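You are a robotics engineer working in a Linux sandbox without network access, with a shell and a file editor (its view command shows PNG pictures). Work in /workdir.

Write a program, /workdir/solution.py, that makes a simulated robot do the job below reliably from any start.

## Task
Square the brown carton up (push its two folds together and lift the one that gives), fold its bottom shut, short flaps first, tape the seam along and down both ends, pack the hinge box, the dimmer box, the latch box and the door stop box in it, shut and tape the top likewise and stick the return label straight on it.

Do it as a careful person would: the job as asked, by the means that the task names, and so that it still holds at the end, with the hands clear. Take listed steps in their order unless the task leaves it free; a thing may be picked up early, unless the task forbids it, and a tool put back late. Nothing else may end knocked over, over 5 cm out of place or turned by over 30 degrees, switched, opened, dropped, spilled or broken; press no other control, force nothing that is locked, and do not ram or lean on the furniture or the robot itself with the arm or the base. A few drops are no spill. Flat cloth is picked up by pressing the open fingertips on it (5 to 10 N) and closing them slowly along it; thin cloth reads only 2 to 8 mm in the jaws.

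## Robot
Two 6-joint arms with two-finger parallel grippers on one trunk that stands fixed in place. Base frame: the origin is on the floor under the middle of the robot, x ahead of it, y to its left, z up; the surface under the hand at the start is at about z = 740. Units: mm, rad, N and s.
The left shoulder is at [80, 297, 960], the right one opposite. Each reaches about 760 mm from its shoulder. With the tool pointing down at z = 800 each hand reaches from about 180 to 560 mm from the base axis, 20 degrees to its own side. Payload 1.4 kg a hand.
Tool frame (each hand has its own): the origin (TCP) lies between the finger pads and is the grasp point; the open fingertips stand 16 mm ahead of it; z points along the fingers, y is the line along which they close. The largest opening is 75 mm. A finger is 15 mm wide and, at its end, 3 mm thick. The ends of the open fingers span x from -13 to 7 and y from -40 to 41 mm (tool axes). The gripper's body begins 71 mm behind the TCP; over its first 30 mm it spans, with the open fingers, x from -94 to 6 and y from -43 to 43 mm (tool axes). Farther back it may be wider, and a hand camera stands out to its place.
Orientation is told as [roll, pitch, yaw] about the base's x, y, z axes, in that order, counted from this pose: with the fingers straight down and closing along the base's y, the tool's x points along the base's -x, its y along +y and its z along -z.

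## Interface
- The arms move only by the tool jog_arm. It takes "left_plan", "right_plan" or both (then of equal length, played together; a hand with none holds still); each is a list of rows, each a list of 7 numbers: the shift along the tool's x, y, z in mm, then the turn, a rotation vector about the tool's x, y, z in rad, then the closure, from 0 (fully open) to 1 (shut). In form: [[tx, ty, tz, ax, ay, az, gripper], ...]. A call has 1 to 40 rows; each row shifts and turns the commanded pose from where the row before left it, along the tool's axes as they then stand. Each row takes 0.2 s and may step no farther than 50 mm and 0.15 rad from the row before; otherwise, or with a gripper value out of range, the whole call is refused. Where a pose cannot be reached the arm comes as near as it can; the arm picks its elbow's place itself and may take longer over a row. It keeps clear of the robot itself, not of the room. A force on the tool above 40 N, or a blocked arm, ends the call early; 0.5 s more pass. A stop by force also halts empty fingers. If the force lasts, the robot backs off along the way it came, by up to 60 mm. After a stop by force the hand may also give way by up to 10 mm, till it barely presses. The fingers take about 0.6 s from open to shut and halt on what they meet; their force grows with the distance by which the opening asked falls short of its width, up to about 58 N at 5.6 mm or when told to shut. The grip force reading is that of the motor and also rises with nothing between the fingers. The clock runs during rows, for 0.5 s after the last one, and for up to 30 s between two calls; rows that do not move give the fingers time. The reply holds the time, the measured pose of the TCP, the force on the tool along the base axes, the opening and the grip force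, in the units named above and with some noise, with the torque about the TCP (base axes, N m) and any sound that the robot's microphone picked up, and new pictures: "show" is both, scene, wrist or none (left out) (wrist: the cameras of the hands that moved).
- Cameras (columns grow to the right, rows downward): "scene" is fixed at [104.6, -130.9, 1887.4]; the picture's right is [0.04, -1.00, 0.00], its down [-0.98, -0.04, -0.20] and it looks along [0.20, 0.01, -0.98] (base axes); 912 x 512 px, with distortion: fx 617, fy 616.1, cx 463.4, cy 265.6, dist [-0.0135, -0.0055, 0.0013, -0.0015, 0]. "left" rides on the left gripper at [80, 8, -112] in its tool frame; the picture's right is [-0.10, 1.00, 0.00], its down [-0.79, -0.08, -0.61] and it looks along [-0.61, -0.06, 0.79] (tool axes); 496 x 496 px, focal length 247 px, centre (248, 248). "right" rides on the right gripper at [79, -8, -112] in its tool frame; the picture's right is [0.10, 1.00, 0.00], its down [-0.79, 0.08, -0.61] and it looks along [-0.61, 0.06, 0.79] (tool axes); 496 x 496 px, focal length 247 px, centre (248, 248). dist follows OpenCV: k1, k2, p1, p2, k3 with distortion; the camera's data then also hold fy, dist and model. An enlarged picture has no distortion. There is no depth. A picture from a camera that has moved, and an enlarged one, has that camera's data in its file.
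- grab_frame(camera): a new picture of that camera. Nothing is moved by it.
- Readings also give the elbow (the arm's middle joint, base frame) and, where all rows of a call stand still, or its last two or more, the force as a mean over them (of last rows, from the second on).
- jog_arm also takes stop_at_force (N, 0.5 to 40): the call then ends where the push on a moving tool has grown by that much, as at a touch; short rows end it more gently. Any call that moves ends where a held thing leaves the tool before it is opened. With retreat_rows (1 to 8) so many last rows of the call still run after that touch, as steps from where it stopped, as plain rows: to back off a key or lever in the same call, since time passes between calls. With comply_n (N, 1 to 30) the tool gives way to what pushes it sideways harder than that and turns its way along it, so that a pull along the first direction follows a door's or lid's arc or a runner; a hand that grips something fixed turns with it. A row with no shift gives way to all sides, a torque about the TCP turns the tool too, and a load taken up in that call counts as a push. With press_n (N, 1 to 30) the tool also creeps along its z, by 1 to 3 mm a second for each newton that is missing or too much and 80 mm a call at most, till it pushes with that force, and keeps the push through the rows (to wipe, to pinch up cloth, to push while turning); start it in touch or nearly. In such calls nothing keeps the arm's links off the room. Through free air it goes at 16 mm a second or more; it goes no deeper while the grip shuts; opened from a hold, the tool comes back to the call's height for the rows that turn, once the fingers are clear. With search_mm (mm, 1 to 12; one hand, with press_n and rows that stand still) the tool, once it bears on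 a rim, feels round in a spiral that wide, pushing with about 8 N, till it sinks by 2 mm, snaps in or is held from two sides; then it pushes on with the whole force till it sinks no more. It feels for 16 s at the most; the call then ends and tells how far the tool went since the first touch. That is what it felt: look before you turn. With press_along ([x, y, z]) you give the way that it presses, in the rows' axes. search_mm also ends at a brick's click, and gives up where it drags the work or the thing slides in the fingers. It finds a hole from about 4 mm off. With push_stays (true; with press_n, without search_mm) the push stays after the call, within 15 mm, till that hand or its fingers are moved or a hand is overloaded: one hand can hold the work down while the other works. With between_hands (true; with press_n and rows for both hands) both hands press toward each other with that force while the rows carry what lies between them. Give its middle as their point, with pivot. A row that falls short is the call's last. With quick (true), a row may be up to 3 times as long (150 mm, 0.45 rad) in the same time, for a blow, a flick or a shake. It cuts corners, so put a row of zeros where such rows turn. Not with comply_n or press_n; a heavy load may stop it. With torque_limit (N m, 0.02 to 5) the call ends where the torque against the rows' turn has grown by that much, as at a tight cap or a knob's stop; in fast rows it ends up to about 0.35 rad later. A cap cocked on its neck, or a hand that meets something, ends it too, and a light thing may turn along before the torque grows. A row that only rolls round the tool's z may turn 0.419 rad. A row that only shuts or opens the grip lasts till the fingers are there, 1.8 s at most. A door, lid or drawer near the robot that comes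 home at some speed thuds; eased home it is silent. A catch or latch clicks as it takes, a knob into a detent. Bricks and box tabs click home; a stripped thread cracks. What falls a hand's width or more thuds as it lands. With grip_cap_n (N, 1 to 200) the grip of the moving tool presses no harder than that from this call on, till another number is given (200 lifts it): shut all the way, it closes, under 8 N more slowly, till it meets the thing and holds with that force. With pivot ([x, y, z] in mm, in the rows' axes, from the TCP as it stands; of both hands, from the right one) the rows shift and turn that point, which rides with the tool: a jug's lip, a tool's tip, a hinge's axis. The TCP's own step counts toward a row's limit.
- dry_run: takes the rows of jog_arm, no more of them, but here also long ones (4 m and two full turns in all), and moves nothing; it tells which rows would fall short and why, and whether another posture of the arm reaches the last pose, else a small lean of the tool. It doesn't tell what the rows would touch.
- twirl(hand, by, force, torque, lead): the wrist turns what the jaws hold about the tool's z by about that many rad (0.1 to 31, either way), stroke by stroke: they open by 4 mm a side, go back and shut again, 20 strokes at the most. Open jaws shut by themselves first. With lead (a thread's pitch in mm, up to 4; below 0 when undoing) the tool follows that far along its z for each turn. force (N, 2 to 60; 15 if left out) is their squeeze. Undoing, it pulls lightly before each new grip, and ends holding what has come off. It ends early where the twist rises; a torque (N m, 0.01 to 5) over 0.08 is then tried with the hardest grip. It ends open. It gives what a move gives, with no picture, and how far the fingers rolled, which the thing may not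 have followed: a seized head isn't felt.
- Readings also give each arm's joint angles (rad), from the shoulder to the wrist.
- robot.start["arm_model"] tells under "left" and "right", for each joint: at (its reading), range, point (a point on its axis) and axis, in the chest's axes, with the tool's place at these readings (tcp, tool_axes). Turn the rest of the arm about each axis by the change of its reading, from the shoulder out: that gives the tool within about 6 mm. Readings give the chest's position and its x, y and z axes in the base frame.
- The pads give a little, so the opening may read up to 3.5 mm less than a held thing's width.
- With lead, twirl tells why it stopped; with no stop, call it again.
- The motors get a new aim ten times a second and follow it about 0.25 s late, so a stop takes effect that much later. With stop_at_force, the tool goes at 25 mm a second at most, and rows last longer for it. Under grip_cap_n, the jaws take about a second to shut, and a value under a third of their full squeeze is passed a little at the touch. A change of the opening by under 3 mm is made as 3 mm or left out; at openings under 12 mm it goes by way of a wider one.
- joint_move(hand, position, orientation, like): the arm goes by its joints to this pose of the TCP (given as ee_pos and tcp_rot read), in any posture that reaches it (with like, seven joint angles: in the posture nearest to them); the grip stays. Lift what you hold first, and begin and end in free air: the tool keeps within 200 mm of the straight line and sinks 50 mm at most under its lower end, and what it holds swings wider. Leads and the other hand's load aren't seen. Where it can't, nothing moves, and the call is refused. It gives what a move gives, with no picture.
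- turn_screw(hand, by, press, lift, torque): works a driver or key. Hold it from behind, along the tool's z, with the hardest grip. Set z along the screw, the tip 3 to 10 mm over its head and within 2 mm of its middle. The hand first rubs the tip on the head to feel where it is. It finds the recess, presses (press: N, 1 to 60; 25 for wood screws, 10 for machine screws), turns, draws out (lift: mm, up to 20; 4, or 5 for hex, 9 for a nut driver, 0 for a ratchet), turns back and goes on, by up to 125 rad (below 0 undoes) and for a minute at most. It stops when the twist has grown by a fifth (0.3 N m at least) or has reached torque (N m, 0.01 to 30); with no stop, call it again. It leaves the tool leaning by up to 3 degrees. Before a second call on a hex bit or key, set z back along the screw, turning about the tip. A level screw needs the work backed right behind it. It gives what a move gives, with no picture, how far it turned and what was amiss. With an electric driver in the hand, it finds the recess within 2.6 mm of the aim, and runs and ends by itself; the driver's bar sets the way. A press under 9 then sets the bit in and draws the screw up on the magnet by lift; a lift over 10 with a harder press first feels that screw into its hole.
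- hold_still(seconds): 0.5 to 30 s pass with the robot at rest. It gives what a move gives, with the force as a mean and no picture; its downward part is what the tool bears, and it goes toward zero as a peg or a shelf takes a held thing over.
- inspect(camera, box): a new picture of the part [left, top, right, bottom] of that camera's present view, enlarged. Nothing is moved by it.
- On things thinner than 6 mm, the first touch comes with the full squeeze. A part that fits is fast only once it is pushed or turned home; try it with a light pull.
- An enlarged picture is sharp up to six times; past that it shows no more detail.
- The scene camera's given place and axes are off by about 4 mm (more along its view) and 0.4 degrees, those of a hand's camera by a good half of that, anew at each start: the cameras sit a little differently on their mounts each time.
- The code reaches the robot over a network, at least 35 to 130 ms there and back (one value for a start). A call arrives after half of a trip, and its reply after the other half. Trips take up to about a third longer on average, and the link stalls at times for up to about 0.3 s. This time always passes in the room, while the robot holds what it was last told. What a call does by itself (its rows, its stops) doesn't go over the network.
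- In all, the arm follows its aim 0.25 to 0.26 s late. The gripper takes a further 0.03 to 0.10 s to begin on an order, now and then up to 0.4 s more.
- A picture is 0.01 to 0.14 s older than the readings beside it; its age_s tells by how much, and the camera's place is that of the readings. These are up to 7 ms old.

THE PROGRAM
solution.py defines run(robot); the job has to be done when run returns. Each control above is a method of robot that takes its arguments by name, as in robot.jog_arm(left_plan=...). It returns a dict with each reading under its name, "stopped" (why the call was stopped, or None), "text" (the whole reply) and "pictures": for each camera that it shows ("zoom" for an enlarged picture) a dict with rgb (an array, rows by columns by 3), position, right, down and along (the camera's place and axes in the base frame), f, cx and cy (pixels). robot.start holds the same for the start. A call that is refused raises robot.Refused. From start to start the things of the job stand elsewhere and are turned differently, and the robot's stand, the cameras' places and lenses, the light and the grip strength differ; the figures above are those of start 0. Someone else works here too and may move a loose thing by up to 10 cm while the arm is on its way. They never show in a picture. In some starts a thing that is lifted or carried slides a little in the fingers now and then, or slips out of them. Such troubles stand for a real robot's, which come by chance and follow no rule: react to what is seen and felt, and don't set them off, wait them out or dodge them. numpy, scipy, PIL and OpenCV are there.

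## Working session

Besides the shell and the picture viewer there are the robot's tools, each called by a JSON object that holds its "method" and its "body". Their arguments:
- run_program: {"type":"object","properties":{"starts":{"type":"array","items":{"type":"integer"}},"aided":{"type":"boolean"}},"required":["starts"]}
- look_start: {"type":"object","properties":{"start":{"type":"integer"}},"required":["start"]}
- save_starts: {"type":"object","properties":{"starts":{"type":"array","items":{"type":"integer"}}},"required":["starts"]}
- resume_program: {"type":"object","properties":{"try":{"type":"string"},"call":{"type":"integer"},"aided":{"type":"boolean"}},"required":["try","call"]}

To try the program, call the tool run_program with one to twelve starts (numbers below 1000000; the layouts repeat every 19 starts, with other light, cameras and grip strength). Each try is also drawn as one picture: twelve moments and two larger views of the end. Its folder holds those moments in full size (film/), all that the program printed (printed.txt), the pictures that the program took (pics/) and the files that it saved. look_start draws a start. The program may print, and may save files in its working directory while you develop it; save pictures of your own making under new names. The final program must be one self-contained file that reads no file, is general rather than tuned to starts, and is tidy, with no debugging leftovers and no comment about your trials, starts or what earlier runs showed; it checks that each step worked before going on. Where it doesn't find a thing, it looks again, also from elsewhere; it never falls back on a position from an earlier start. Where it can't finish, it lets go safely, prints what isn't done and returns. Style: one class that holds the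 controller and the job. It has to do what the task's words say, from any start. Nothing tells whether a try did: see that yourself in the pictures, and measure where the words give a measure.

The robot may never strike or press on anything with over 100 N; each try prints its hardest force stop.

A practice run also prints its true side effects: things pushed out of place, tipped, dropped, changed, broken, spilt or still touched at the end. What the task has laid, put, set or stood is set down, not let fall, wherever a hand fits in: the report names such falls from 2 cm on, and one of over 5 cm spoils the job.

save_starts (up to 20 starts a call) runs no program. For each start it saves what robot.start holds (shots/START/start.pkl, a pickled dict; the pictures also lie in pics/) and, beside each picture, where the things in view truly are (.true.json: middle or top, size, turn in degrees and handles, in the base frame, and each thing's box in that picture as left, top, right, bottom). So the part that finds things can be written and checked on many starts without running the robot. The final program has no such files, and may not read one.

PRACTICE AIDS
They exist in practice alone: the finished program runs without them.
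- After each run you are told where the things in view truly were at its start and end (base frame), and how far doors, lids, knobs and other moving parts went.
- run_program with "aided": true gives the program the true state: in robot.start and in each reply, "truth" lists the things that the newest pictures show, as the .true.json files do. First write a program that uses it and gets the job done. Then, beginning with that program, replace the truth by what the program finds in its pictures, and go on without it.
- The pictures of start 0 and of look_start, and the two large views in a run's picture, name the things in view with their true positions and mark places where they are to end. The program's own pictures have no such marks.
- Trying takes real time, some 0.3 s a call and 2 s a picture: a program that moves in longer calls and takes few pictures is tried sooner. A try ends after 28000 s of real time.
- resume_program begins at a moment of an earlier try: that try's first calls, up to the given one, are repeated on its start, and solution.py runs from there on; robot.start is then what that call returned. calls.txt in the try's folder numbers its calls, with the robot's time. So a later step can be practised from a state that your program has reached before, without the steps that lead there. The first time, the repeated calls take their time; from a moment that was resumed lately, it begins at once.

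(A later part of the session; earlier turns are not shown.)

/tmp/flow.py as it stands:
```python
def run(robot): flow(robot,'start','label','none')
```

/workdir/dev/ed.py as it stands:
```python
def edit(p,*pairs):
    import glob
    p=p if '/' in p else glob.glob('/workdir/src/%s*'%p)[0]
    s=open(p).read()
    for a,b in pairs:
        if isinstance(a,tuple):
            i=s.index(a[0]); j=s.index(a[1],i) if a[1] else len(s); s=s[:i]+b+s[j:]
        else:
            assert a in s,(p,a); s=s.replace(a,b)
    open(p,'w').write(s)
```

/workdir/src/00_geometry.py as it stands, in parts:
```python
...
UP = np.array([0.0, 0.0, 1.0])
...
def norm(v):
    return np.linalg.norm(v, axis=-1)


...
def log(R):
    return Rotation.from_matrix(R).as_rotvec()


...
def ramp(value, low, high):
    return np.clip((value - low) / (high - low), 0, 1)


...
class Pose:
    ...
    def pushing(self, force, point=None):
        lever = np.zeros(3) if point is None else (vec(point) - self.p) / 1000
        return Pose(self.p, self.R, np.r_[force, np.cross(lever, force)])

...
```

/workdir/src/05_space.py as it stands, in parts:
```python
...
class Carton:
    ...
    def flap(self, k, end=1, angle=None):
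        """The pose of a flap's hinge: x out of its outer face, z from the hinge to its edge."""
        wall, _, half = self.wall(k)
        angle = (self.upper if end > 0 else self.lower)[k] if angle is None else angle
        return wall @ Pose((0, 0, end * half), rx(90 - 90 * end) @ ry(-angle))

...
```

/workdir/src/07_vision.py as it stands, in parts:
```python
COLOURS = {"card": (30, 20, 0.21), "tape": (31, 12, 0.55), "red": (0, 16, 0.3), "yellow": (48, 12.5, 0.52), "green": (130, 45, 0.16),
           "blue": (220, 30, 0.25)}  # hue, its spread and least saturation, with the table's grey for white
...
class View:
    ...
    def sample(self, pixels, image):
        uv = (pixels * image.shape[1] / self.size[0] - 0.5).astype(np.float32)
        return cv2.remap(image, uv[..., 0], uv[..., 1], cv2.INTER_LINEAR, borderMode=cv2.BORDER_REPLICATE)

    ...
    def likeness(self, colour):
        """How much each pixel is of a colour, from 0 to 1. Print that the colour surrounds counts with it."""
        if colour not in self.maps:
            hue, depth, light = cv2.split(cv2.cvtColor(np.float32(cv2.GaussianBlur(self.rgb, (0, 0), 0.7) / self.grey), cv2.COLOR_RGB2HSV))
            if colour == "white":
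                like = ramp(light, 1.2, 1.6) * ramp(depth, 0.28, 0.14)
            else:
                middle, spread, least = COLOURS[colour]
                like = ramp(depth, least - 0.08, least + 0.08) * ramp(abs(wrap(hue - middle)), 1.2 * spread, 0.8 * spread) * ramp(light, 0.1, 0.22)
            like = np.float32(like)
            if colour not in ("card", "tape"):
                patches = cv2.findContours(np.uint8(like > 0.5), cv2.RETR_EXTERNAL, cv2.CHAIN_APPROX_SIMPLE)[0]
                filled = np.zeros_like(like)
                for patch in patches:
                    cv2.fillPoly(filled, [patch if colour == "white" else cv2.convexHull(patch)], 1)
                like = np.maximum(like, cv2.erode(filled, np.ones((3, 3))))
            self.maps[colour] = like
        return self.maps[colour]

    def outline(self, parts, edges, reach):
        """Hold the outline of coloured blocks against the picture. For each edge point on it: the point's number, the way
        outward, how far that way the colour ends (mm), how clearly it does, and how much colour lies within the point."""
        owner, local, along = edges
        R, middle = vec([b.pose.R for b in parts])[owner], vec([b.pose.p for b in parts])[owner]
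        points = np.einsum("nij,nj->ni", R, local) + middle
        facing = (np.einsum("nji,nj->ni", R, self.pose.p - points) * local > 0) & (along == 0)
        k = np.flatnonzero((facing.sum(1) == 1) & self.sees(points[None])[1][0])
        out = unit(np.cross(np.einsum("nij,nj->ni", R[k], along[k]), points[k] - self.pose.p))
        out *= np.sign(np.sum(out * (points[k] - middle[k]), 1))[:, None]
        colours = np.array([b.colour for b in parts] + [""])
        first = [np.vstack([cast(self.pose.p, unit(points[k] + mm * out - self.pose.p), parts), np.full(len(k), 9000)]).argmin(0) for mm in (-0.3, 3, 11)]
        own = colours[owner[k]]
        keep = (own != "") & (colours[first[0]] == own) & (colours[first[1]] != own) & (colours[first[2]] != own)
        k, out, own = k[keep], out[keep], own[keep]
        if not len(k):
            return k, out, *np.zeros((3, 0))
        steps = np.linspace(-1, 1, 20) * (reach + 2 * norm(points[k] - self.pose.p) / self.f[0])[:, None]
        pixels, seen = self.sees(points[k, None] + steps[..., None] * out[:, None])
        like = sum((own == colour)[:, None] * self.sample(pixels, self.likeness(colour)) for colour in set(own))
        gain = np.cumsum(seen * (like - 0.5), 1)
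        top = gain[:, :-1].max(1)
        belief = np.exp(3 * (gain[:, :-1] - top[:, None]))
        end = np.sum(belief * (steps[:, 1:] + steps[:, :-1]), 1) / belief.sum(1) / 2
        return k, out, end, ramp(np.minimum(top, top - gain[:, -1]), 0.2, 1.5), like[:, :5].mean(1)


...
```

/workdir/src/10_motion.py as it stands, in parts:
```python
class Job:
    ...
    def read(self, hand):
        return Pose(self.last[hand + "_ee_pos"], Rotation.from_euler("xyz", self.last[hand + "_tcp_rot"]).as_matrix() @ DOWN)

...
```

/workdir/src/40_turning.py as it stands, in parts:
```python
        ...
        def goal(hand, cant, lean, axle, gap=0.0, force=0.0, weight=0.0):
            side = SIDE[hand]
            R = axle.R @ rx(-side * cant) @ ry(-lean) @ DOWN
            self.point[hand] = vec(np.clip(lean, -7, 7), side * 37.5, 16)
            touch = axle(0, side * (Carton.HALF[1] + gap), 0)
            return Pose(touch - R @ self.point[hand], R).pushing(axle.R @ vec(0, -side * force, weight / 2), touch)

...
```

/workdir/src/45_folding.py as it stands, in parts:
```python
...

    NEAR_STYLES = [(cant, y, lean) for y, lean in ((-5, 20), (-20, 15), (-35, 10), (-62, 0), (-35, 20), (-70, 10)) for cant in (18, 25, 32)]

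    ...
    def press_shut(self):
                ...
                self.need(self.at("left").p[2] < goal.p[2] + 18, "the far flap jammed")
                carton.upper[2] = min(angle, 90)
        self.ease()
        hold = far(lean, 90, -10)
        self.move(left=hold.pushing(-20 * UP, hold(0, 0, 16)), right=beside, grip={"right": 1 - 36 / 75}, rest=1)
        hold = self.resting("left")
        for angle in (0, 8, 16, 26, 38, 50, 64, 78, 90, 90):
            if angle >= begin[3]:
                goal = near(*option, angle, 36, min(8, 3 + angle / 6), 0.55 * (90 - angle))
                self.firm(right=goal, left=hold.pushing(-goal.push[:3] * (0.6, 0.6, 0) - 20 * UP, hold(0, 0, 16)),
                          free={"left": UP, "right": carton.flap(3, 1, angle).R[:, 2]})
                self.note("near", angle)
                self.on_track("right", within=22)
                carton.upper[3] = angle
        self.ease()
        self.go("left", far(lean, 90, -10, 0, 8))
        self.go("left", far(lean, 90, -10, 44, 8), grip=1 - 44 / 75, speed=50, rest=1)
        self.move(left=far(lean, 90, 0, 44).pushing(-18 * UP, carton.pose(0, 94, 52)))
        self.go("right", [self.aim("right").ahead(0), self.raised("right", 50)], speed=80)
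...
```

```bash
cd /workdir && cat src/12* && cat dev/m2.sh dev/f.sh dev/shc.py
```

```text
    # ---- keeping clear of things

    def blocks(self, *without):
        found = {"table": [Block(Pose((0, 0, TABLE - 50)), (4000, 4000, 100))],
                 "trunk": [Block(Pose((-20, 0, 885)), (360, 820, 30)), Block(Pose((-50, 0, 1400)), (70, 70, 1000))],
                 "carton": self.carton.blocks() if self.carton else [], **self.things}
        return [block for name, blocks in found.items() if name not in without for block in blocks]

    def balls(self, hand, pose=None, opening=None):
        q = pose if isinstance(pose, np.ndarray) else inverse(hand, pose or self.aim(hand))[0]
        if opening is None:
            opening = max(self.width(hand), 75 * (1 - self.grip[hand]))
        return arm_balls(hand, q, opening, self.held[hand])

    def rate(self, hand, way, blocks, opening=None, other=None, touching=0, enough=15.0, beat=-999.0):
        """The least of joint room (degrees) and clearance (mm) along a way. Blocks may be given pose by pose."""
        worst = enough
        for pose in way:
            worst = min(worst, self.room(hand, pose))
            if worst <= beat:
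                return worst
        for i, pose in enumerate(way):
            balls = self.balls(hand, pose, opening)
            if touching:
                balls = balls[norm(balls[:, :3] - pose(0, 0, 16)) > touching]
            worst = min(worst, distance(balls, blocks[i] if isinstance(blocks[0], list) else blocks),
                        999 if other is None else ball_distance(balls, other) - 18)
            if worst <= beat:
                break
        return worst

    def choose(self, hand, make, options, blocks, opening=None, other=None, touching=0, enough=15.0, least=0.0, what="the work"):
        """The first of the options whose way is rated high enough, or else the best."""
        option, rating = self.best(options, lambda o, beat: self.rate(hand, make(*o), blocks, opening, other, touching, enough, beat), enough)
        self.need(rating >= least, "the %s hand has no room for %s" % (hand, what))
        return option

    def raised(self, hand, up):
        """The hand's pose with the fingertips higher up, pitched outward as far as the reach asks."""
        pose = self.aim(hand)
        across = unit(np.cross(pose.p - (60, 300 * SIDE[hand], 0), UP))
        poses = (tip_at(pose(0, 0, 16) + up * UP, rot(across * np.radians(pitch)) @ pose.R) for pitch in range(0, 46, 3))
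        return self.best(poses, lambda p, _: self.room(hand, p), 5)[0]

    def route(self, hand, goal, blocks, opening=None):
        """Joint angles to pass through on a free way to the goal (two random trees, then short cuts)."""
        other = self.balls(OTHER[hand])
        ends = [inverse(hand, pose)[0] for pose in (self.aim(hand), goal)]
        low, high = LIMITS[:, 0] + self.offset[hand] + 0.04, LIMITS[:, 1] + self.offset[hand] - 0.04

        def gap(balls):
            return min(distance(balls, blocks), ball_distance(balls, other) - 18)

        end_balls = [self.balls(hand, q, opening) for q in ends]
        end_gaps = [gap(balls) - 2 for balls in end_balls]

        def free(a, b):
            t = 0.0
            while t < 1:
                balls = self.balls(hand, a + t * (b - a), opening)
                needed = min([20.0] + [g + 0.1 * norm(balls - e).max() for g, e in zip(end_gaps, end_balls)])
                spare = gap(balls) - needed
                if spare < 0:
                    return False
                t += (0.8 * spare + 6) / (100 * norm(self.balls(hand, a + (t + 0.01) * (b - a), opening) - balls).max() + 1e-6)
            return True

        if free(*ends):
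            return ends[1:]
        random = np.random.default_rng(0)
        trees = [[[q]] for q in ends]
        for attempt in range(1500):
            own, far = trees[attempt % 2], trees[1 - attempt % 2]
            wish = ends[0] + random.uniform(0, 1, 6) * (ends[1] - ends[0]) + random.normal(0, 0.3 + attempt / 2000, 6)
            branch = min(own, key=lambda b: norm(b[-1] - wish))
            step = np.clip(wish, low, high) - branch[-1]
            q = branch[-1] + step * min(1.0, random.uniform(0.1, 0.9) / norm(step))
            if not free(q, branch[-1]):
                continue
            own.append(branch + [q])
            meeting = min(far, key=lambda b: norm(b[-1] - q))
            if free(q, meeting[-1]):
                path = (own[-1] + meeting[::-1])[::1 - 2 * (attempt % 2)]
                for _ in range(40):
                    i, j = sorted(random.choice(len(path) - 1, 2, replace=False))
                    a, b = [path[k] + random.uniform() * (path[k + 1] - path[k]) for k in (i, j)]
                    if free(a, b):
                        path = path[:i + 1] + [a, b] + path[j + 1:]
                corners = [0]
                while corners[-1] < len(path) - 1:
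                    i = corners[-1]
                    corners.append(next(j for j in range(len(path) - 1, i, -1) if j == i + 1 or free(path[i], path[j])))
                return [path[i] for i in corners[1:]]
        raise Failed("no free way for the %s arm" % hand)

    def travel(self, hand, goal, opening=None, blocks=None, speed=220.0):
        """Bring a hand to a pose through free air, around what stands in the way."""
        if goal.off(self.aim(hand), 100) < 0.5 and (opening is None or abs(1 - opening / 75 - self.grip[hand]) < 0.01):
            return
        widest = None if opening is None else max(opening, self.width(hand))
        way = [forward(hand, q) for q in self.route(hand, goal, self.blocks() if blocks is None else blocks, widest)]
        if not self.go(hand, [pose for pose in way for _ in range(2)], joints=True, speed=speed, spin=40,
                       grip=None if opening is None else 1 - opening / 75):
            raise Failed("the %s arm was stopped on its way" % hand)

    def travel_both(self, **goals):
        """Bring hands to their (pose, opening), in an order in which neither is in the other's way."""
        gaps = {h: ball_distance(self.balls(h, *goals[h]), self.balls(OTHER[h])) for h in goals}
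        first = max(goals, key=gaps.get)
        if gaps[first] < 35:
            self.watch(OTHER[first], self.carton.pose.p)
        for hand in sorted(goals, key=gaps.get, reverse=True):
            self.travel(hand, *goals[hand])

    def approach_carton(self, **goals):
        """Bring hands to their (pose, opening) at the carton, and see that it is still where it was. Gives it as seen from there."""
        self.travel_both(**goals)
        was = self.carton
        self.need(self.find_carton() < 14, "the carton was moved")
        seen = self.carton
        self.put_carton(was)
        self.travel_both(**goals)
        return seen

    def watch(self, hand, point, turn=0, facing=None):
        """Take a hand out of the way, with its camera turned to a point: from the side that a wall is facing, or else so
        that the scene camera sees the point too."""
        side, eye = SIDE[hand], self.scene.pose.p
        sight = [Block(Pose(point + t * (eye - point), axes(eye - point, x=(1, 0, 0))), (330 * (1 - t), 330 * (1 - t), 150)) for t in (0.1, 0.25, 0.4, 0.55)]
        blocks, other = self.blocks(), self.balls(OTHER[hand])

        def pose(height, azimuth, radius, roll):
            wrist = vec(60, 300 * side, height) + rz(side * (azimuth + turn)) @ vec(radius, 0, 0)
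            aim = unit(point - wrist)
            return Pose(wrist, pointing(heading(aim), -np.degrees(np.arcsin(aim[2])), side * roll)) @ Pose((44, 0, 166))

        def rating(goal, beat):
            if self.rate(hand, [goal], blocks, 75, other, enough=40, beat=5) <= 5 or distance(self.balls(hand, goal, 75), blocks) < 30:
                return -900.0
            return distance(self.balls(hand, goal, 75), sight) if facing is None else unit((goal @ self.mount[hand]).p - point) @ facing - 0.45

        places = ((1170, 1110), (5, 25, -15, 50), (250, 320, 200)) if facing is None else ((1100, 1030), (0, 12), (300, 450, 520, 550))
        goal, _ = self.best((pose(*o) for o in product(*places, (0, 45, -45))), rating, 0)
        if norm(goal.p - self.aim(hand).p) > 25:
            self.travel(hand, goal, 75)

#!/bin/bash
# mock on two cores
cd /workdir; L=(${@:-0 1 2 3 4 5 6 7 8 9 10 11 12 13 14 15 16 17})
printf '%s\n' ${L[@]} | OMP_NUM_THREADS=1 OPENBLAS_NUM_THREADS=1 xargs -P2 -I{} sh -c 'python3 dev/mockall.py {} > /tmp/mock_{}.txt 2>&1'
for l in ${L[@]}; do cat /tmp/mock_$l.txt; done | sed -E "s/ +/ /g; s/ 740\. ?//g; s/\.[0-9]?//g; s/ box//g; s/'//g; s/shift //g" | cut -c1-330
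#!/bin/bash
# f.sh run from to [verbose steps] [-n]
echo "def run(robot): flow(robot,'$2','$3','${4:-all}')" > /tmp/flow.py
if [ $2 = start ]; then python3 /workdir/dev/b.py /tmp/flow.py; else
python3 /workdir/dev/b.py /tmp/flow.py /workdir/runs/$1*/ck_$2.pk $5 | grep -v '^# '; fi
"""shc.py run ck a b [ck a b ...]: overlay of the checkpoint's carton on views, and likeness"""
exec(open('/workdir/dev/lib.py').read())
run=sys.argv[1]; ims=[]; A=sys.argv[2:]
for ck,a,b in zip(A[::3],A[1::3],A[2::3]):
    j=loadjob(run,ck); j.shape={k:SHAPES[k][0] for k in j.shape}; V=j.screened(getviews(j,run,int(a),int(b)),'carton')
    ims+=[show(v,j.carton.blocks(),6,330) for v in V]+[cv2.resize(np.uint8(np.dstack([v.likeness('card')]*3)*255),None,fx=330/v.size[1],fy=330/v.size[1]) for v in V]
    for v in V:
        c=j.carton; x,s=fit([v],lambda x:c.moved(spot_at(*x)).blocks(),[(*c.spot.p[:2],c.spot.yaw())],(3,3,1),6); print(v.name,round(s*100),I(v.grey))
tile(ims,3)
```

```bash
cd /workdir && cat src/25* src/50*
```

```text
    # ---- taking things and setting them down

    def carry(self, hand, name, hold):
        """Note what the hand holds, and its pose from the thing's spot."""
        shape = self.shape[name]
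        self.hold[hand], self.carried[hand], self.things[name] = hold, name, []
        self.load[hand], self.held[hand] = (shape.weight, hold.inv()(shape.middle)), placed(hold.inv(), shape.balls)

    def unload(self, hand, spot=None):
        name = self.carried[hand]
        self.put(name, spot or self.spots[name])
        self.carried[hand] = self.load[hand] = self.held[hand] = None

    def still_holds(self, hand):
        return self.carried[hand] and abs(self.width(hand) + 1.5 - self.shape[self.carried[hand]].width) < 5 and self.last[hand + "_grasp_force"] > 4

    def take(self, hand, name, grasp):
        """Grip a thing and lift it. Returns False if it no longer lies where it was seen."""
        shape = self.shape[name]
        above = self.spots[name] @ grasp + 65 * UP, max(55, shape.width + 16)
        self.travel(hand, *above)
        if self.find(name) > 12:
            return False
        self.travel(hand, *above)
        goal = self.spots[name] @ grasp
        goal += self.settle(within=1.5, **{hand: goal + 36 * UP})[hand]
        self.go(hand, goal, speed=50, rest=1)
        self.jaws(hand, 0, rest=6, grip_cap_n=shape.squeeze)
        hold = self.spots[name].inv() @ self.at(hand)
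        self.carry(hand, name, hold + (0, grasp.p[1] - hold.p[1], 0))
        self.need(self.still_holds(hand), "the %s was missed" % name)
        self.need(self.go(hand, goal + 60 * UP, speed=60, rest=2) and self.still_holds(hand), "the %s slipped out" % name)
        return True

    def set_down(self, hand, spot=None):
        """Set the held thing down on a spot or else in the carton, and go back up."""
        def plan():
            places = [spot + up * UP for up in (70, 12, 0)] if spot else self.way_in()
            return places[-1], [place @ self.hold[hand] for place in places]

        name = self.carried[hand]
        self.travel(hand, plan()[1][0], speed=170)
        self.find_held(hand)
        place, poses = plan()
        trim = self.settle(within=2, **{hand: poses[0]})[hand]
        for pose in poses[1:-1]:
            self.need(self.go(hand, pose + trim, speed=80, rest=1), "the %s slipped out" % name)
            self.note("down", self.at(hand).p - pose.p)
            self.on_track(hand, within=16)
            trim += np.clip(0.7 * (pose.p - self.at(hand).p), -4, 4)
        self.go(hand, poses[-1] + trim, speed=40)
        self.load[hand] = None
        self.go(hand, poses[-1] + trim * (1, 1, 0) - 3 * UP, rest=2)
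        self.note("put", self.at(hand).p - poses[-1].p)
        self.need(spot or self.at(hand).p[2] < poses[-1].p[2] + 10, "the %s landed on something" % name)
        self.unload(hand, place)
        self.jaws(hand, max(45, self.shape[name].width + 7), grip_cap_n=200)
        self.go(hand, poses[-2::-1], speed=90)

    def back_off(self, *hands):
        """Stop pushing and draw the hands up. What they still carry is put back, and what they have lost is looked for."""
        lost = [h for h in hands if self.carried[h] and not self.still_holds(h)]
        names = [self.carried[h] for h in lost]
        for hand in lost:
            self.unload(hand)
        self.ease(*hands)
        self.point.update({h: vec(0, 0, 16) for h in hands})
        self.move(**{h: self.at(h) for h in hands}, rest=3,
                  grip={h: min(self.grip[h], 0.6) for h in hands if not self.carried[h] and self.width(h) > 1})
        for hand in hands:
            tip = self.aim(hand)(0, 0, 16)
            rise = max(60, TABLE + 225 - tip[2]) if self.in_carton(tip) else 60
            self.go(hand, [self.raised(hand, rise * t) for t in (1 / 3, 2 / 3, 1)], speed=80)
        for hand in hands:
            if self.carried[hand]:
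                self.set_down(hand, self.spots[self.carried[hand]])
        for name in names:
            self.find(name)

    def repeat(self, step, done, what, hands=HANDS, tries=5):
        """Take a step till its result is there. After a mishap the hands back off first."""
        mishap = False
        for attempt in range(tries + 1):
            try:
                if mishap:
                    self.back_off(*hands)
                mishap = False
                if done():
                    return
                if attempt < tries:
                    step()
            except Failed as trouble:
                print("While %s, %s." % (what, trouble))
                mishap = True
        raise Failed("%s did not succeed" % what)

    # ---- the tape gun

    def move_gun(self, spot, grasp):
        def step():
            if self.carried["right"] or self.take("right", "gun", grasp):
                self.set_down("right", spot)
                self.find("gun")

        self.repeat(step, lambda: self.spots["gun"].off(spot, 120) < 28 and not self.carried["right"], "moving the tape gun", ["right"])

    def gun_rest(self):
        """A place where the gun lies turned so that the hand can grip it both ways round."""
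        blocks = self.blocks("table", "gun") + self.zone[3:]

        def rating(spot, beat):
            place = spot @ Gun.LYING
            worst = min(self.on_table(spot.p) - 30, self.on_table(place.p), *[distance(placed(place + up * UP, Gun.BALLS), blocks) - 6 for up in (0, 45)])
            way = [spot @ grasp + up * UP for grasp in (Gun.BACKHAND, Gun.FOREHAND) for up in (0, 75)] if worst > beat else []
            return min(worst, self.rate("right", way, blocks, 55, beat=beat))

        places = [spot_at(x, y, yaw) for x, y, yaw in
                  sorted(product(range(220, 640, 20), range(-620, -150, 20), range(-110, 131, 10)), key=lambda o: np.hypot(o[0] - 350, o[1] + 300))]
        place, room = self.best(places, rating, 14)
        self.note("rest", place.p, place.yaw(), room)
        self.need(room > 0, "there is no room to turn the tape gun")
        return place

    def plan_stroke(self, carton, hold, blocks):
        """The gun's tilt down the last wall, the left hand's pose that steadies the carton meanwhile, and their rating."""
        hold = Gun.LYING.inv() @ hold
        kept, self.held["right"] = self.held["right"], placed(hold.inv(), Gun.BALLS)
        found = []
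        for tilt in (46, 58, 70):
            way = [carton @ Pose((0, y, z), Gun.upright(t)) @ hold for y, z, t in ((-150, 10, 5), (-135, 70, 5), (142, 70, tilt), (142, 12, tilt))]
            other = np.vstack([self.balls("right", pose, 20) for pose in way[2:]])
            poses = (tip_at(carton(66, y, Carton.HALF[2] + 3), pointing(bearing, dip, roll))
                     for dip, roll, y, bearing in product((48, 36, 26), (0, -45, -90), (20, 70, -30), (-85, -100, -70)))
            steady, rating = self.best(poses, lambda p, beat: self.rate("left", [p], blocks, 0, other, beat=beat), 15)
            found.append((tilt, steady, min(rating, self.rate("right", way, blocks, 20))))
            if found[-1][2] >= 15:
                break
        self.held["right"] = kept
        return max(found, key=lambda plan: plan[2])

    def tape(self):
        """Draw the gun up the right end, along the seam and down the left end, while the left hand holds the carton."""
        carton = self.carton.pose
        holder = [self.resting("left"), 18.0]
        last_tilt, steady, _ = self.plan_stroke(carton, self.hold["right"], self.blocks("carton"))
        wall, top = Carton.HALF[1] + Gun.ROLLER - 4, Carton.HALF[2] + Gun.ROLLER

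        def gun(y, z, tilt):
            return carton @ Pose((0, y, z), Gun.upright(tilt)) @ Gun.LYING.inv() @ self.hold["right"]

        def roll(y, z, tilt, ahead=0.0, up=0.0, free=None):
            force, self.point["right"] = carton.R @ vec(0, ahead, up), self.hold["right"].inv()(Gun.LYING.p)
            hold = holder[0].pushing(-holder[1] * UP - force * (0.5, 0.5, 0), holder[0](0, 0, 16))
            self.need(self.firm(right=gun(y, z, tilt).pushing(force, carton(0, y, z)), left=hold, cap=6,
                                free={"left": UP, **({"right": carton.R[:, free]} if free else {})}), "the tape gun was stopped")
            self.note("roll", y, z, carton.inv()(self.at("right")(self.point["right"])))
            self.on_track("right", within=26)
            return carton.inv()(self.at("right")(self.point["right"]))

        self.travel("right", gun(-wall - 24, 20, 5))
        self.find_held("right")
        self.find_carton()
        carton = self.carton.pose
        for gap, force in ((18, 0), (9, 0), (5, 0), (1, 2), (0, 5), (0, 7)):
            roll(-wall - gap, 6, 5, force, 0, force and 1)
        for z, force in ((15, 6), (24, 6), (33, 6), (39, 6), (42, 5), (43, 1.5), (54, 0.5), (66, 0)):
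            roll(-wall, z, 5, force, 1, force and 1)
        any(roll(3 - wall, top + 6, 5, 0, 1)[2] > top + 2 for _ in range(4))
        roll(13 - wall, top + 5, 10)
        any(roll(-113, top + 2, 15, 0.5 * n)[1] > -117 for n in range(6))
        for y, force in ((-113, 3), (-112, 7), (-98, 7), (-80, 7), (-60, 7), (-40, 7), (-20, 7), (0, 7)):
            roll(y, top, 15, 0.1 * force, -force, 2)
        self.ease("left")
        self.go("left", [holder[0], holder[0] + 35 * UP], speed=60)
        self.travel("left", steady + 30 * UP, 0)
        self.go("left", [steady, steady.pushing(-16 * UP, steady(0, 0, 16))], speed=60)
        holder[:] = self.resting("left"), 16.0
        for y in (0, 20, 40, 60, 80, 97, 108, 113):
            roll(y, top, np.interp(y, (0, 97), (20, last_tilt)), 0.7, -7, 2)
        roll(114, top + 2, last_tilt)
        for y, z in ((wall + 3, top + 3), (wall + 9, top - 8), (wall + 8, 42), (wall + 5, 40)):
            roll(y, z, last_tilt)
        for z, force in ((40, 2), (40, 6), (32, 6), (24, 6), (15, 6), (8, 6)):
            roll(wall, z, last_tilt, -force, -0.1 * force, 1)
        roll(wall + 6, 8, 30, -3, 0, 1)  # the blade comes onto the tape
        roll(wall + 20, 25, 40)
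        self.ease()
        self.move(left=[steady, steady + 35 * UP], right=gun(wall + 20, 90, 40), speed=80)
        self.point["right"] = vec(0, 0, 16)

    def taped(self):
        """Whether the flaps lie shut, with tape all along the seam and down both ends."""
        if self.see_carton().upper.min() < 85:
            return False
        carton, (_, wall, top) = self.carton.pose, Carton.HALF
        strips = [(UP, [(0, y, top) for y in range(-110, 111, 20)])] + [
            (carton.R[:, 1] * end, [(0, end * wall, z) for z in (42, 34, 26, 20)]) for end in (1, -1)]
        for hand, (facing, strip) in zip(HANDS, strips[1:]):
            self.watch(hand, carton(strip[0]), facing=facing)
        views, bare = self.screened(self.views_of(carton.p, 200)), 0
        for facing, strip in strips:
            points, contrasts = carton(vec(strip)[:, None] + np.outer((-48, 48, -8, 8), (1, 0, 0))), [np.full(len(strip), np.nan)]
            for view in views:
                pixels, seen = view.sees(points)
                shades = np.log(view.sample(pixels, cv2.blur(view.rgb, (3, 3))) + 8.0)
                shades[~seen | (unit(view.pose.p - points) @ facing < 0.15)] = np.nan
                contrasts.append(np.fmax(*np.fmin.reduce(norm(shades[:, 2:, None] - shades[:, None, :2]), 2).T))
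            self.note("tint", np.fmax.reduce(contrasts) * 100)
            bare += np.sum(np.fmax.reduce(contrasts) < 0.12)
        return bare < 2

    def seal(self):
        """Shut the upper flaps and tape them."""
        try:
            if self.carton.upper[2] < 25:
                self.fold_in()
            self.press_shut()
            self.repeat(lambda: self.take("right", "gun", Gun.BACKHAND), lambda: self.carried["right"], "taking the tape gun", ["right"])
            self.tape()
        except Failed:
            self.carton, self.guesses = self.carton.sprung(), [self.carton] * int(self.carton.upper.min() > 85)
            raise
        self.guesses = [self.carton.sprung()]
        self.move_gun(self.rest, Gun.BACKHAND)
```

```bash
cd /workdir && python3 - <<'E'
exec(open('/workdir/dev/ed.py').read())
edit('45',
('NEAR_STYLES = [(cant, y, lean) for y, lean in ((-5, 20), (-20, 15), (-35, 10), (-62, 0), (-35, 20), (-70, 10)) for cant in (18, 25, 32)]',
 'NEAR_STYLES = [(cant, y, lean) for cants in ((18, 25), (32,)) for y, lean in ((-5, 20), (-20, 15), (-35, 10), (-62, 0), (-35, 20), (-70, 10))\n                   for cant in cants]'),
('min(8, 3 + angle / 6), 0.55 * (90 - angle))','min(8, 3 + angle / 6), 0.75 * (90 - angle))'),
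('''left=hold.pushing(-goal.push[:3] * (0.6, 0.6, 0) - 20 * UP, hold(0, 0, 16)),
                          free={"left": UP, "right": carton.flap(3, 1, angle).R[:, 2]})''','''left=hold.pushing(-goal.push[:3] * (0.8, 0.8, 0) - 20 * UP, hold(0, 0, 16)), free={"left": UP})'''))
E
dev/m2.sh | grep -E '!!|rror'; grep -h "choose\|near flap" /tmp/mock/*/* 2>/dev/null | head -5; ls /tmp/mock/2; cat src/05*
```

```text
 !! room right -2 call 249
# right the near flap [25, -5, 20] 7 (0.0s)
# right the near flap [25, -5, 20] 2 (0.0s)
# right the near flap [18, -5, 20] 7 (0.0s)
# right the near flap [18, -5, 20] 2 (0.0s)
# right the near flap [25, -5, 20] 7 (0.0s)
k.txt
log.txt
notes.txt
out.txt

class Block:
    """A box-shaped body: the pose of its middle, its size and, if it is to be known by that, its colour."""

    def __init__(self, pose, size, colour=""):
        self.pose, self.size, self.colour = pose, vec(size), colour

    def corners(self):
        return self.pose(vec(list(product((-0.5, 0.5), repeat=3))) * self.size)

    def balls(self, radius=8.0, step=22.0):
        """Balls that fill it."""
        radius = min(radius, self.size.min() / 2)
        grid = product(*[np.linspace(radius - s / 2, s / 2 - radius, int(np.ceil((s - 2 * radius) / step)) + 1) for s in self.size])
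        return placed(self.pose, vec([(*point, radius) for point in grid]))


def chain(a, b, count):
    """Balls (x, y, z, radius) in a row."""
    return np.linspace(a, b, count)


FINGER = np.vstack([chain((4, 1.5, 13, 3), (3, 3, -6, 4), 4), chain((-5, 1.5, 13, 3), (-17, 3, -6, 4), 4),
                    chain((1, 5, -16, 6), (-3, 11, -50, 11), 4), chain((-28, 5, -16, 6), (-84, 11, -52, 11), 6),
                    chain((-18, 8, -32, 9), (-44, 11, -50, 11), 2)])
PALM = np.vstack([chain((-80, y, -76, 19), (0, y, -76, 19), 4) for y in (-28, 0, 28)]
                 + [chain((-44, 0, -108, 31), (-44, 0, -166, 34), 3), chain((0, 0, -122, 9), (66, 0, -122, 9), 5),
                    [(89, 0, -122, 23)]])


def placed(pose, balls):
    return np.c_[pose(balls[:, :3]), balls[:, 3]]


def arm_balls(hand, q, opening, held=None):
    """Balls that cover the fingers, the hand, the arm and what it holds."""
    tool = forward(hand, q)
    finger = FINGER + (0, opening / 2, 0, 0)
    out, up = vec(np.cos(q[0]), -SIDE[hand] * np.sin(q[0]), 0), vec(0, 0, 1)
    fore = q[1] + q[2] - np.pi / 2
    along, over = [(out * np.cos(a) - up * np.sin(a)) for a in (fore + q[3], fore + q[3] - np.pi / 2)]
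    shoulder = vec(60, 300 * SIDE[hand], 960) + 20 * out
    elbow = shoulder + 264 * (out * np.sin(q[1]) + up * np.cos(q[1]))
    wrist = tool(-44, 0, -166.25)
    joint = wrist - 74 * along
    return np.vstack([placed(tool, np.vstack([finger, finger * (1, -1, 1, 1), PALM] + ([] if held is None else [held]))),
                      [np.r_[wrist + 50 * over, 42], np.r_[wrist - 40 * along + 35 * over, 32]],
                      chain(np.r_[joint, 42], np.r_[joint - 245 * (out * np.cos(fore) - up * np.sin(fore)), 44], 6),
                      chain(np.r_[elbow, 52], np.r_[0.5 * (elbow + shoulder), 46], 3)])


def distance(balls, blocks):
    """The least gap between balls and blocks."""
    if not blocks:
        return 999.0
    local = (balls[None, :, :3] - vec([b.pose.p for b in blocks])[:, None]) @ vec([b.pose.R for b in blocks])
    beyond = np.abs(local) - vec([b.size for b in blocks])[:, None] / 2
    return (norm(np.maximum(beyond, 0)) + np.minimum(beyond.max(2), 0) - balls[:, 3]).min()


def ball_distance(a, b):
    return (cdist(a[:, :3], b[:, :3]) - a[:, 3:] - b[:, 3]).min()


def spot_at(x, y, yaw):
    """A place on the table."""
    return Pose((x, y, TABLE), rz(yaw))


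def table_grid(xs, ys):
    return np.stack(np.meshgrid(xs, ys, TABLE), -1)[:, :, 0]


class Carton:
    """The carton on a spot of the table, standing with its middle at some height or (without one) lying with its upper
    end toward the robot. It is square at 90 degrees. Its own axes: x across, y along the seam, z toward the upper end.
    Walls and flaps are counted +y, -y (short), +x, -x (long); a flap's angle tells how far it is folded in."""

    WIDTH, LENGTH, BOARD, FLAP, SHORT, LONG = 170.0, 240.0, 3.5, 85.0, 47.0, 50.5
    HALF = vec(WIDTH / 2 + BOARD, LENGTH / 2 + BOARD, LONG + BOARD / 2)
    ON_FLAPS, ON_BOTTOM = LONG + FLAP, HALF[2]

    def __init__(self, spot, height=None, square=90.0, upper=(0, 0, 0, 0), lower=(0, 0, 0, 0)):
        self.spot, self.height, self.square, self.upper, self.lower = spot, height, square, vec(upper), vec(lower)
        if height is None:
            self.pose = spot @ Pose(vec(0, -self.WIDTH * cos(square), 2 * self.BOARD + self.WIDTH * sin(square)) / 2, ry(-90))
        else:
            self.pose = spot + height * UP

    def moved(self, spot, square=None):
        return Carton(spot, self.height, square or self.square, self.upper, self.lower)

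    def sprung(self):
        """The carton when its upper flaps are let go without tape."""
        return Carton(self.spot, self.height, self.square, np.clip(self.upper - (0, 0, 40, 40), 0, 80), self.lower)

    def wall(self, k):
        """The pose of a wall's middle (x outward), its width and half its height."""
        side, board = 1 - 2 * (k % 2), Pose((self.BOARD / 2, 0, 0))
        if k < 2:
            return self.pose @ Pose((0, side * self.LENGTH / 2, 0), rz(self.square - 90 + side * 90)) @ board, self.WIDTH, self.SHORT
        middle = side * self.WIDTH / 2 * vec(sin(self.square), -cos(self.square), 0)
        return self.pose @ Pose(middle, rz(90 - side * 90)) @ board, self.LENGTH, self.LONG

    def flap(self, k, end=1, angle=None):
        """The pose of a flap's hinge: x out of its outer face, z from the hinge to its edge."""
        wall, _, half = self.wall(k)
        angle = (self.upper if end > 0 else self.lower)[k] if angle is None else angle
        return wall @ Pose((0, 0, end * half), rx(90 - 90 * end) @ ry(-angle))

    def blocks(self):
        """The four walls, the upper flaps and the lower flaps."""
        walls = [self.wall(k) for k in range(4)]
        return ([Block(pose, (self.BOARD, width, 2 * half), "card") for pose, width, half in walls]
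                + [Block(self.flap(k, end).ahead(self.FLAP / 2), (self.BOARD, 160 if k < 2 else 240, self.FLAP), "card")
                   for end in (1, -1) for k in range(4)])


class Gun:
    """The tape gun. Its frame lies in the roller: x away from the handle, y to the roll's side, z up when it lies."""

    ROLLER = 12.0
    LYING = Pose((105, -60, 29))  # from the spot under its roll
    FOREHAND = LYING @ Pose((-205, 34, -3), ry(-25) @ DOWN)
    BACKHAND = LYING @ Pose((-184, 34, -3), ry(-15) @ rz(180) @ DOWN)
    BALLS = np.vstack([chain((-280, 34, 0, 16), (-176, 34, 0, 16), 6), chain((0, 0, -16, 13), (0, 0, 16, 13), 3), [(-35, 20, 0, 27)],
                       [(-107 + 27 * cos(a), 60 + 27 * sin(a), 0, 29) for a in range(0, 360, 60)]])

    @staticmethod
    def blocks(place):
        return [Block(place @ Pose((-230, 34, 0)), (128, 24, 30)), Block(place @ Pose((-26, 14, 0)), (76, 52, 54))] + [
            Block(place @ Pose((-107, 60, 0), rz(turn)), (104, 43, 58)) for turn in (0, 45, 90, 135)]

    @staticmethod
    def parts(place):
        """The handle, the tape on its way to the roller, the roll and its hub, as they look."""
        return [Block(place @ Pose((-229, 34, 0)), (128, 24, 30), "red"), Block(place @ Pose((-34, 39, 0), rz(-62)), (102, 1, 48), "tape")] + [
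            Block(place @ Pose((-105, 60, 0), rz(turn)), (across, across * 0.158, height), colour)
            for across, height, colour in ((106, 48, "tape"), (71, 49, "red")) for turn in range(0, 180, 18)]

    @staticmethod
    def upright(tilt):
        """Its axes when it is drawn along +y with the handle leaning ahead."""
        return rx(-tilt) @ vec((0, 0, -1), (0, -1, 0), (-1, 0, 0))


class Shape:
    """How a thing looks, what room it takes and how it is carried, all from its spot on the table. Its patch (colour, height
    and size) gives it away, and it is gripped across its first part."""

    def __init__(self, looks, patch, yaws, room=None, balls=None, weight=1.5, middle=(0, 0, 15), squeeze=22):
        self.looks, self.patch, self.yaws, self.room = looks, patch, yaws, room or looks
        self.balls = looks[0].balls(14) if balls is None else balls
        self.width, self.weight, self.middle, self.squeeze = looks[0].size[1], weight, middle, squeeze

    def parts(self, spot):
        return [Block(spot @ b.pose, b.size, b.colour) for b in self.looks]

    def blocks(self, spot):
        return [Block(spot @ b.pose, b.size) for b in self.room]


def box_shapes(size, colour):
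    """A box lying flat, on its side and on its end."""
    return [Shape([Block(Pose((0, 0, size[c] / 2)), (size[a], size[b], size[c]), colour)], (colour, size[c] / 2, 70), range(0, 180, 36))
            for a, b, c in ((0, 1, 2), (0, 2, 1), (1, 2, 0))]


def leaflet(thickness):
    return [Block(Pose((-67, 0, 0), ry(26.8)) @ Pose((thickness / 2, 0, 148.5)), (thickness, 420, 297), "white")]


BOXES = {"hinge box": box_shapes((95, 52, 28), "blue"), "dimmer box": box_shapes((100, 54, 38), "green"),
         "latch box": box_shapes((90, 45, 32), "red"), "door stop box": box_shapes((85, 50, 34), "yellow")}
LABEL = Block(Pose((0, 0, 75)), (114, 76, 1), "white")
SHAPES = {"leaflet": [Shape(leaflet(1), ("white", 133, 200), (0, -30, 30), leaflet(40))],
          "gun": [Shape(Gun.parts(Gun.LYING), ("tape", 30, 110), range(0, 360, 45), Gun.blocks(Gun.LYING),
                        placed(Gun.LYING, Gun.BALLS), 3.4, (-20, -15, 29), 200)],
          "label": [Shape([LABEL, Block(Pose((26, 0, 37)), (118, 120, 74))], ("white", 75, 90), (0, -30, 30))], **BOXES,
          "carton": [Shape(Carton(Pose(), None, 2).blocks(), ("card", 5, 220), (0, -30, 30))]}
```

```bash
cd /workdir && grep -h "near flap" /tmp/mock/*/notes.txt /tmp/mock/*/log.txt /tmp/mock/*/out.txt | sed 's/(.*//' | sort | uniq -c | sort -rn | head -20; python3 dev/shc.py 080_start5 c504 504 506
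```

```text
     16 # right the near flap [18, -5, 20] 7 
     16 # right the near flap [18, -5, 20] 2 
     11 # right the near flap [25, -5, 20] 7 
     11 # right the near flap [25, -5, 20] 2 
      4 # right the near flap [25, -20, 15] 7 
      4 # right the near flap [25, -20, 15] 2 
      3 # right the near flap [25, -62, 0] 7 
      3 # right the near flap [25, -62, 0] 2 
      1 # right the near flap [32, -62, 0] 7 
      1 # right the near flap [32, -62, 0] 2 
      1 # right the near flap [25, -35, 10] 7 
      1 # right the near flap [25, -35, 10] 2 
right -8 (132,122,108)
scene 53 (124,114,101)
right 46 (132,122,108)
```

View /tmp/m.png

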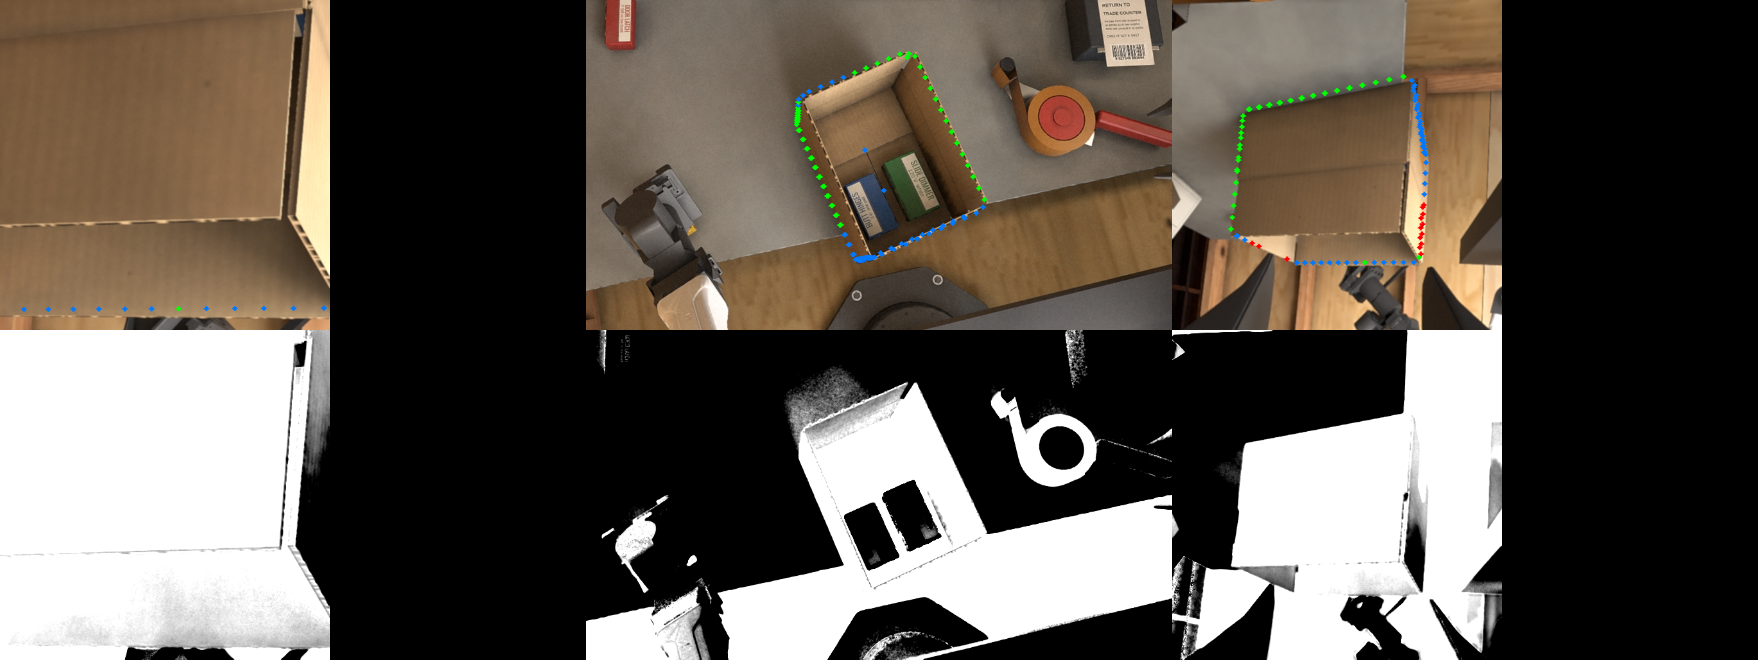

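```bash
cd /workdir && cp src/07_vision.py /tmp/07_old.py && python3 - <<'E'
exec(open('/workdir/dev/ed.py').read())
edit('07',
('''                middle, spread, least = COLOURS[colour]
''','''                middle, spread, least = COLOURS[colour]
                depth = depth + 0.1 * ramp(self.rgb.max(2), 215, 250)  # glare bleaches
'''))
E
head -30 dev/lib.py; python3 dev/reg2.py a 078 080
```

```text
import glob,sys,json
exec(''.join(open(f).read() for f in sorted(glob.glob('/workdir/src/[0-8]*.py')))+open('/workdir/dev/harness.py').read())
def loadview(run,n):
    v=View.__new__(View); v.__dict__.update(dec(pickle.load(open(f'/workdir/runs/{run}/v{n:03d}.pk','rb')))); v.rgb=cv2.imread(f'/workdir/runs/{run}/v{n:03d}.png')[...,::-1].copy(); return v
def loadtruth(run,n): return {t['name'].replace('brown carton ',''):t for t in pickle.load(open(f'/workdir/runs/{run}/t{n:03d}.pk','rb')) or []}
def viewlist(run): return sorted(int(f.split('/v')[-1][:-3]) for f in glob.glob(f'/workdir/runs/{run}/v[0-9]*.pk'))
def loadjob(run,ck):
    j=Job.__new__(Job); j.__dict__.update(dec(pickle.load(open(f'/workdir/runs/{run}/ck_{ck}.pk','rb')))); return j
def alltruth(s):
    T={}
    for c in ('scene','left','right'):
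        for t in json.load(open(f'/workdir/shots/{s%19}/pics/000_{c}.true.json'))['things']: T[t['name'].replace('brown carton ','')]=t
    return T
def poly(im,v,Pts,col=(0,255,255),closed=True,k=1):
    Pts=vec(Pts)
    if closed: Pts=np.vstack([Pts,Pts[:1]])
    for a,b in zip(Pts[:-1],Pts[1:]):
        Q=a+(b-a)*np.linspace(0,1,12)[:,None]; Q=Q[(Q-v.pose.p)@v.pose.R[:,2]>10]
        if len(Q)>1: cv2.polylines(im,[np.round((v.project(Q)*k-.5)*16).astype(np.int32)],False,col,1,cv2.LINE_AA,4)
def rect(v,o,ex,ey,xr,yr,sc,grid=None):
    X,Y=np.meshgrid(np.arange(xr[0],xr[1],1/sc),np.arange(yr[1],yr[0],-1/sc))
    im=v.sample(v.project(vec(o)+X[...,None]*vec(ex)+Y[...,None]*vec(ey)),v.rgb)
    if grid:
        g=im.copy()
        for x in range(int(np.ceil(xr[0]/grid)*grid),int(xr[1]),grid):
            u=int((x-xr[0])*sc); cv2.line(g,(u,0),(u,g.shape[0]),(0,255,255),1); cv2.putText(im,str(x),(u+2,12),0,.35,(255,255,0),1)
        for y in range(int(np.ceil(yr[0]/grid)*grid),int(yr[1]),grid):
            w=int((yr[1]-y)*sc); cv2.line(g,(0,w),(g.shape[1],w),(0,255,255),1); cv2.putText(im,str(y),(2,w-2),0,.35,(255,255,0),1)
        im=cv2.addWeighted(im,.75,g,.25,0)
    return im
286 score (12,39,56,70) wrong (-100,40,51,63) margin (-25,2,21,168) guess margin (10,16,41) back 3.48
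err sd [3.2 1.9 0.8 1.3] max [27.8  6.9  7.2  5. ]
  080_start5 360 slr (12,37,2) (12,5,8,-2)
  080_start15 143 slr (48,63,-100) (-6,3,-3,-3)
  080_start5 504 sr (44,49,-100) (4,6,0,-2)
  080_start17 142 slr (51,54,-100) (1,12,-1,-2)
  080_start5 393 slr (29,28,-100) (2,4,3,-2)
  080_start5 425 sr (39,39,-100) (1,5,2,-2)
  080_start5 454 slr (31,28,-100) (1,4,3,-2)
  080_start5 364 slr (34,28,-100) (0,4,3,-2)
```

```bash
cd /workdir && cp /tmp/07_old.py src/07_vision.py && python3 - <<'E'
exec(open('/workdir/dev/ed.py').read())
edit('07',
('''        end = np.sum(belief * (steps[:, 1:] + steps[:, :-1]), 1) / belief.sum(1) / 2
        return k, out, end, ramp(np.minimum(top, top - gain[:, -1]), 0.2, 1.5), like[:, :5].mean(1)
''','''        clear, filled = ramp(np.minimum(top, top - gain[:, -1]), 0.2, 1.5), like[:, :5].mean(1)
        if reach < 10:  # where card meets its like, a step in shade tells the edge
            shade = np.pad(np.log(self.sample(pixels, self.rgb) + 12.0), ((0, 0), (3, 3), (0, 0)), "edge")
            step = norm(sum(shade[:, 4 + i:23 + i] - shade[:, 3 - i:22 - i] for i in range(4))) / 4
            alike = (own == "card") & (clear < 0.5) & (filled > 0.5) & seen.all(1)
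            belief[alike] = (step ** 6 + 1e-12)[alike]
            clear[alike] = np.maximum(clear, ramp(step.max(1), 0.12, 0.35))[alike]
        return k, out, np.sum(belief * (steps[:, 1:] + steps[:, :-1]), 1) / belief.sum(1) / 2, clear, filled
'''))
E
python3 dev/reg2.py b 078 080
```

```text
286 score (44,58,64,78) wrong (-100,47,57,74) margin (-24,11,31,176) guess margin (14,20,46) back 3.74
err sd [1.9 1.9 0.6 1.2] max [7.2 8.5 5.1 4.3]
  078_start11 162 slr (47,71,-100) (-1,13,-1,-2)
  080_start5 139 slr (44,65,-100) (5,11,-5,-1)
  080_start13 186 slr (57,74,-100) (-2,5,-2,-6)
  080_start5 504 sr (58,59,-100) (-7,1,1,-2)
  080_start5 538 sr (56,49,-100) (-8,0,1,-2)
  078_start12 165 slr (66,58,-100) (0,-8,0,1)
  080_start5 425 sr (64,53,-100) (-1,5,1,-2)
  080_start5 360 slr (63,49,49) (-1,3,1,-2)
```

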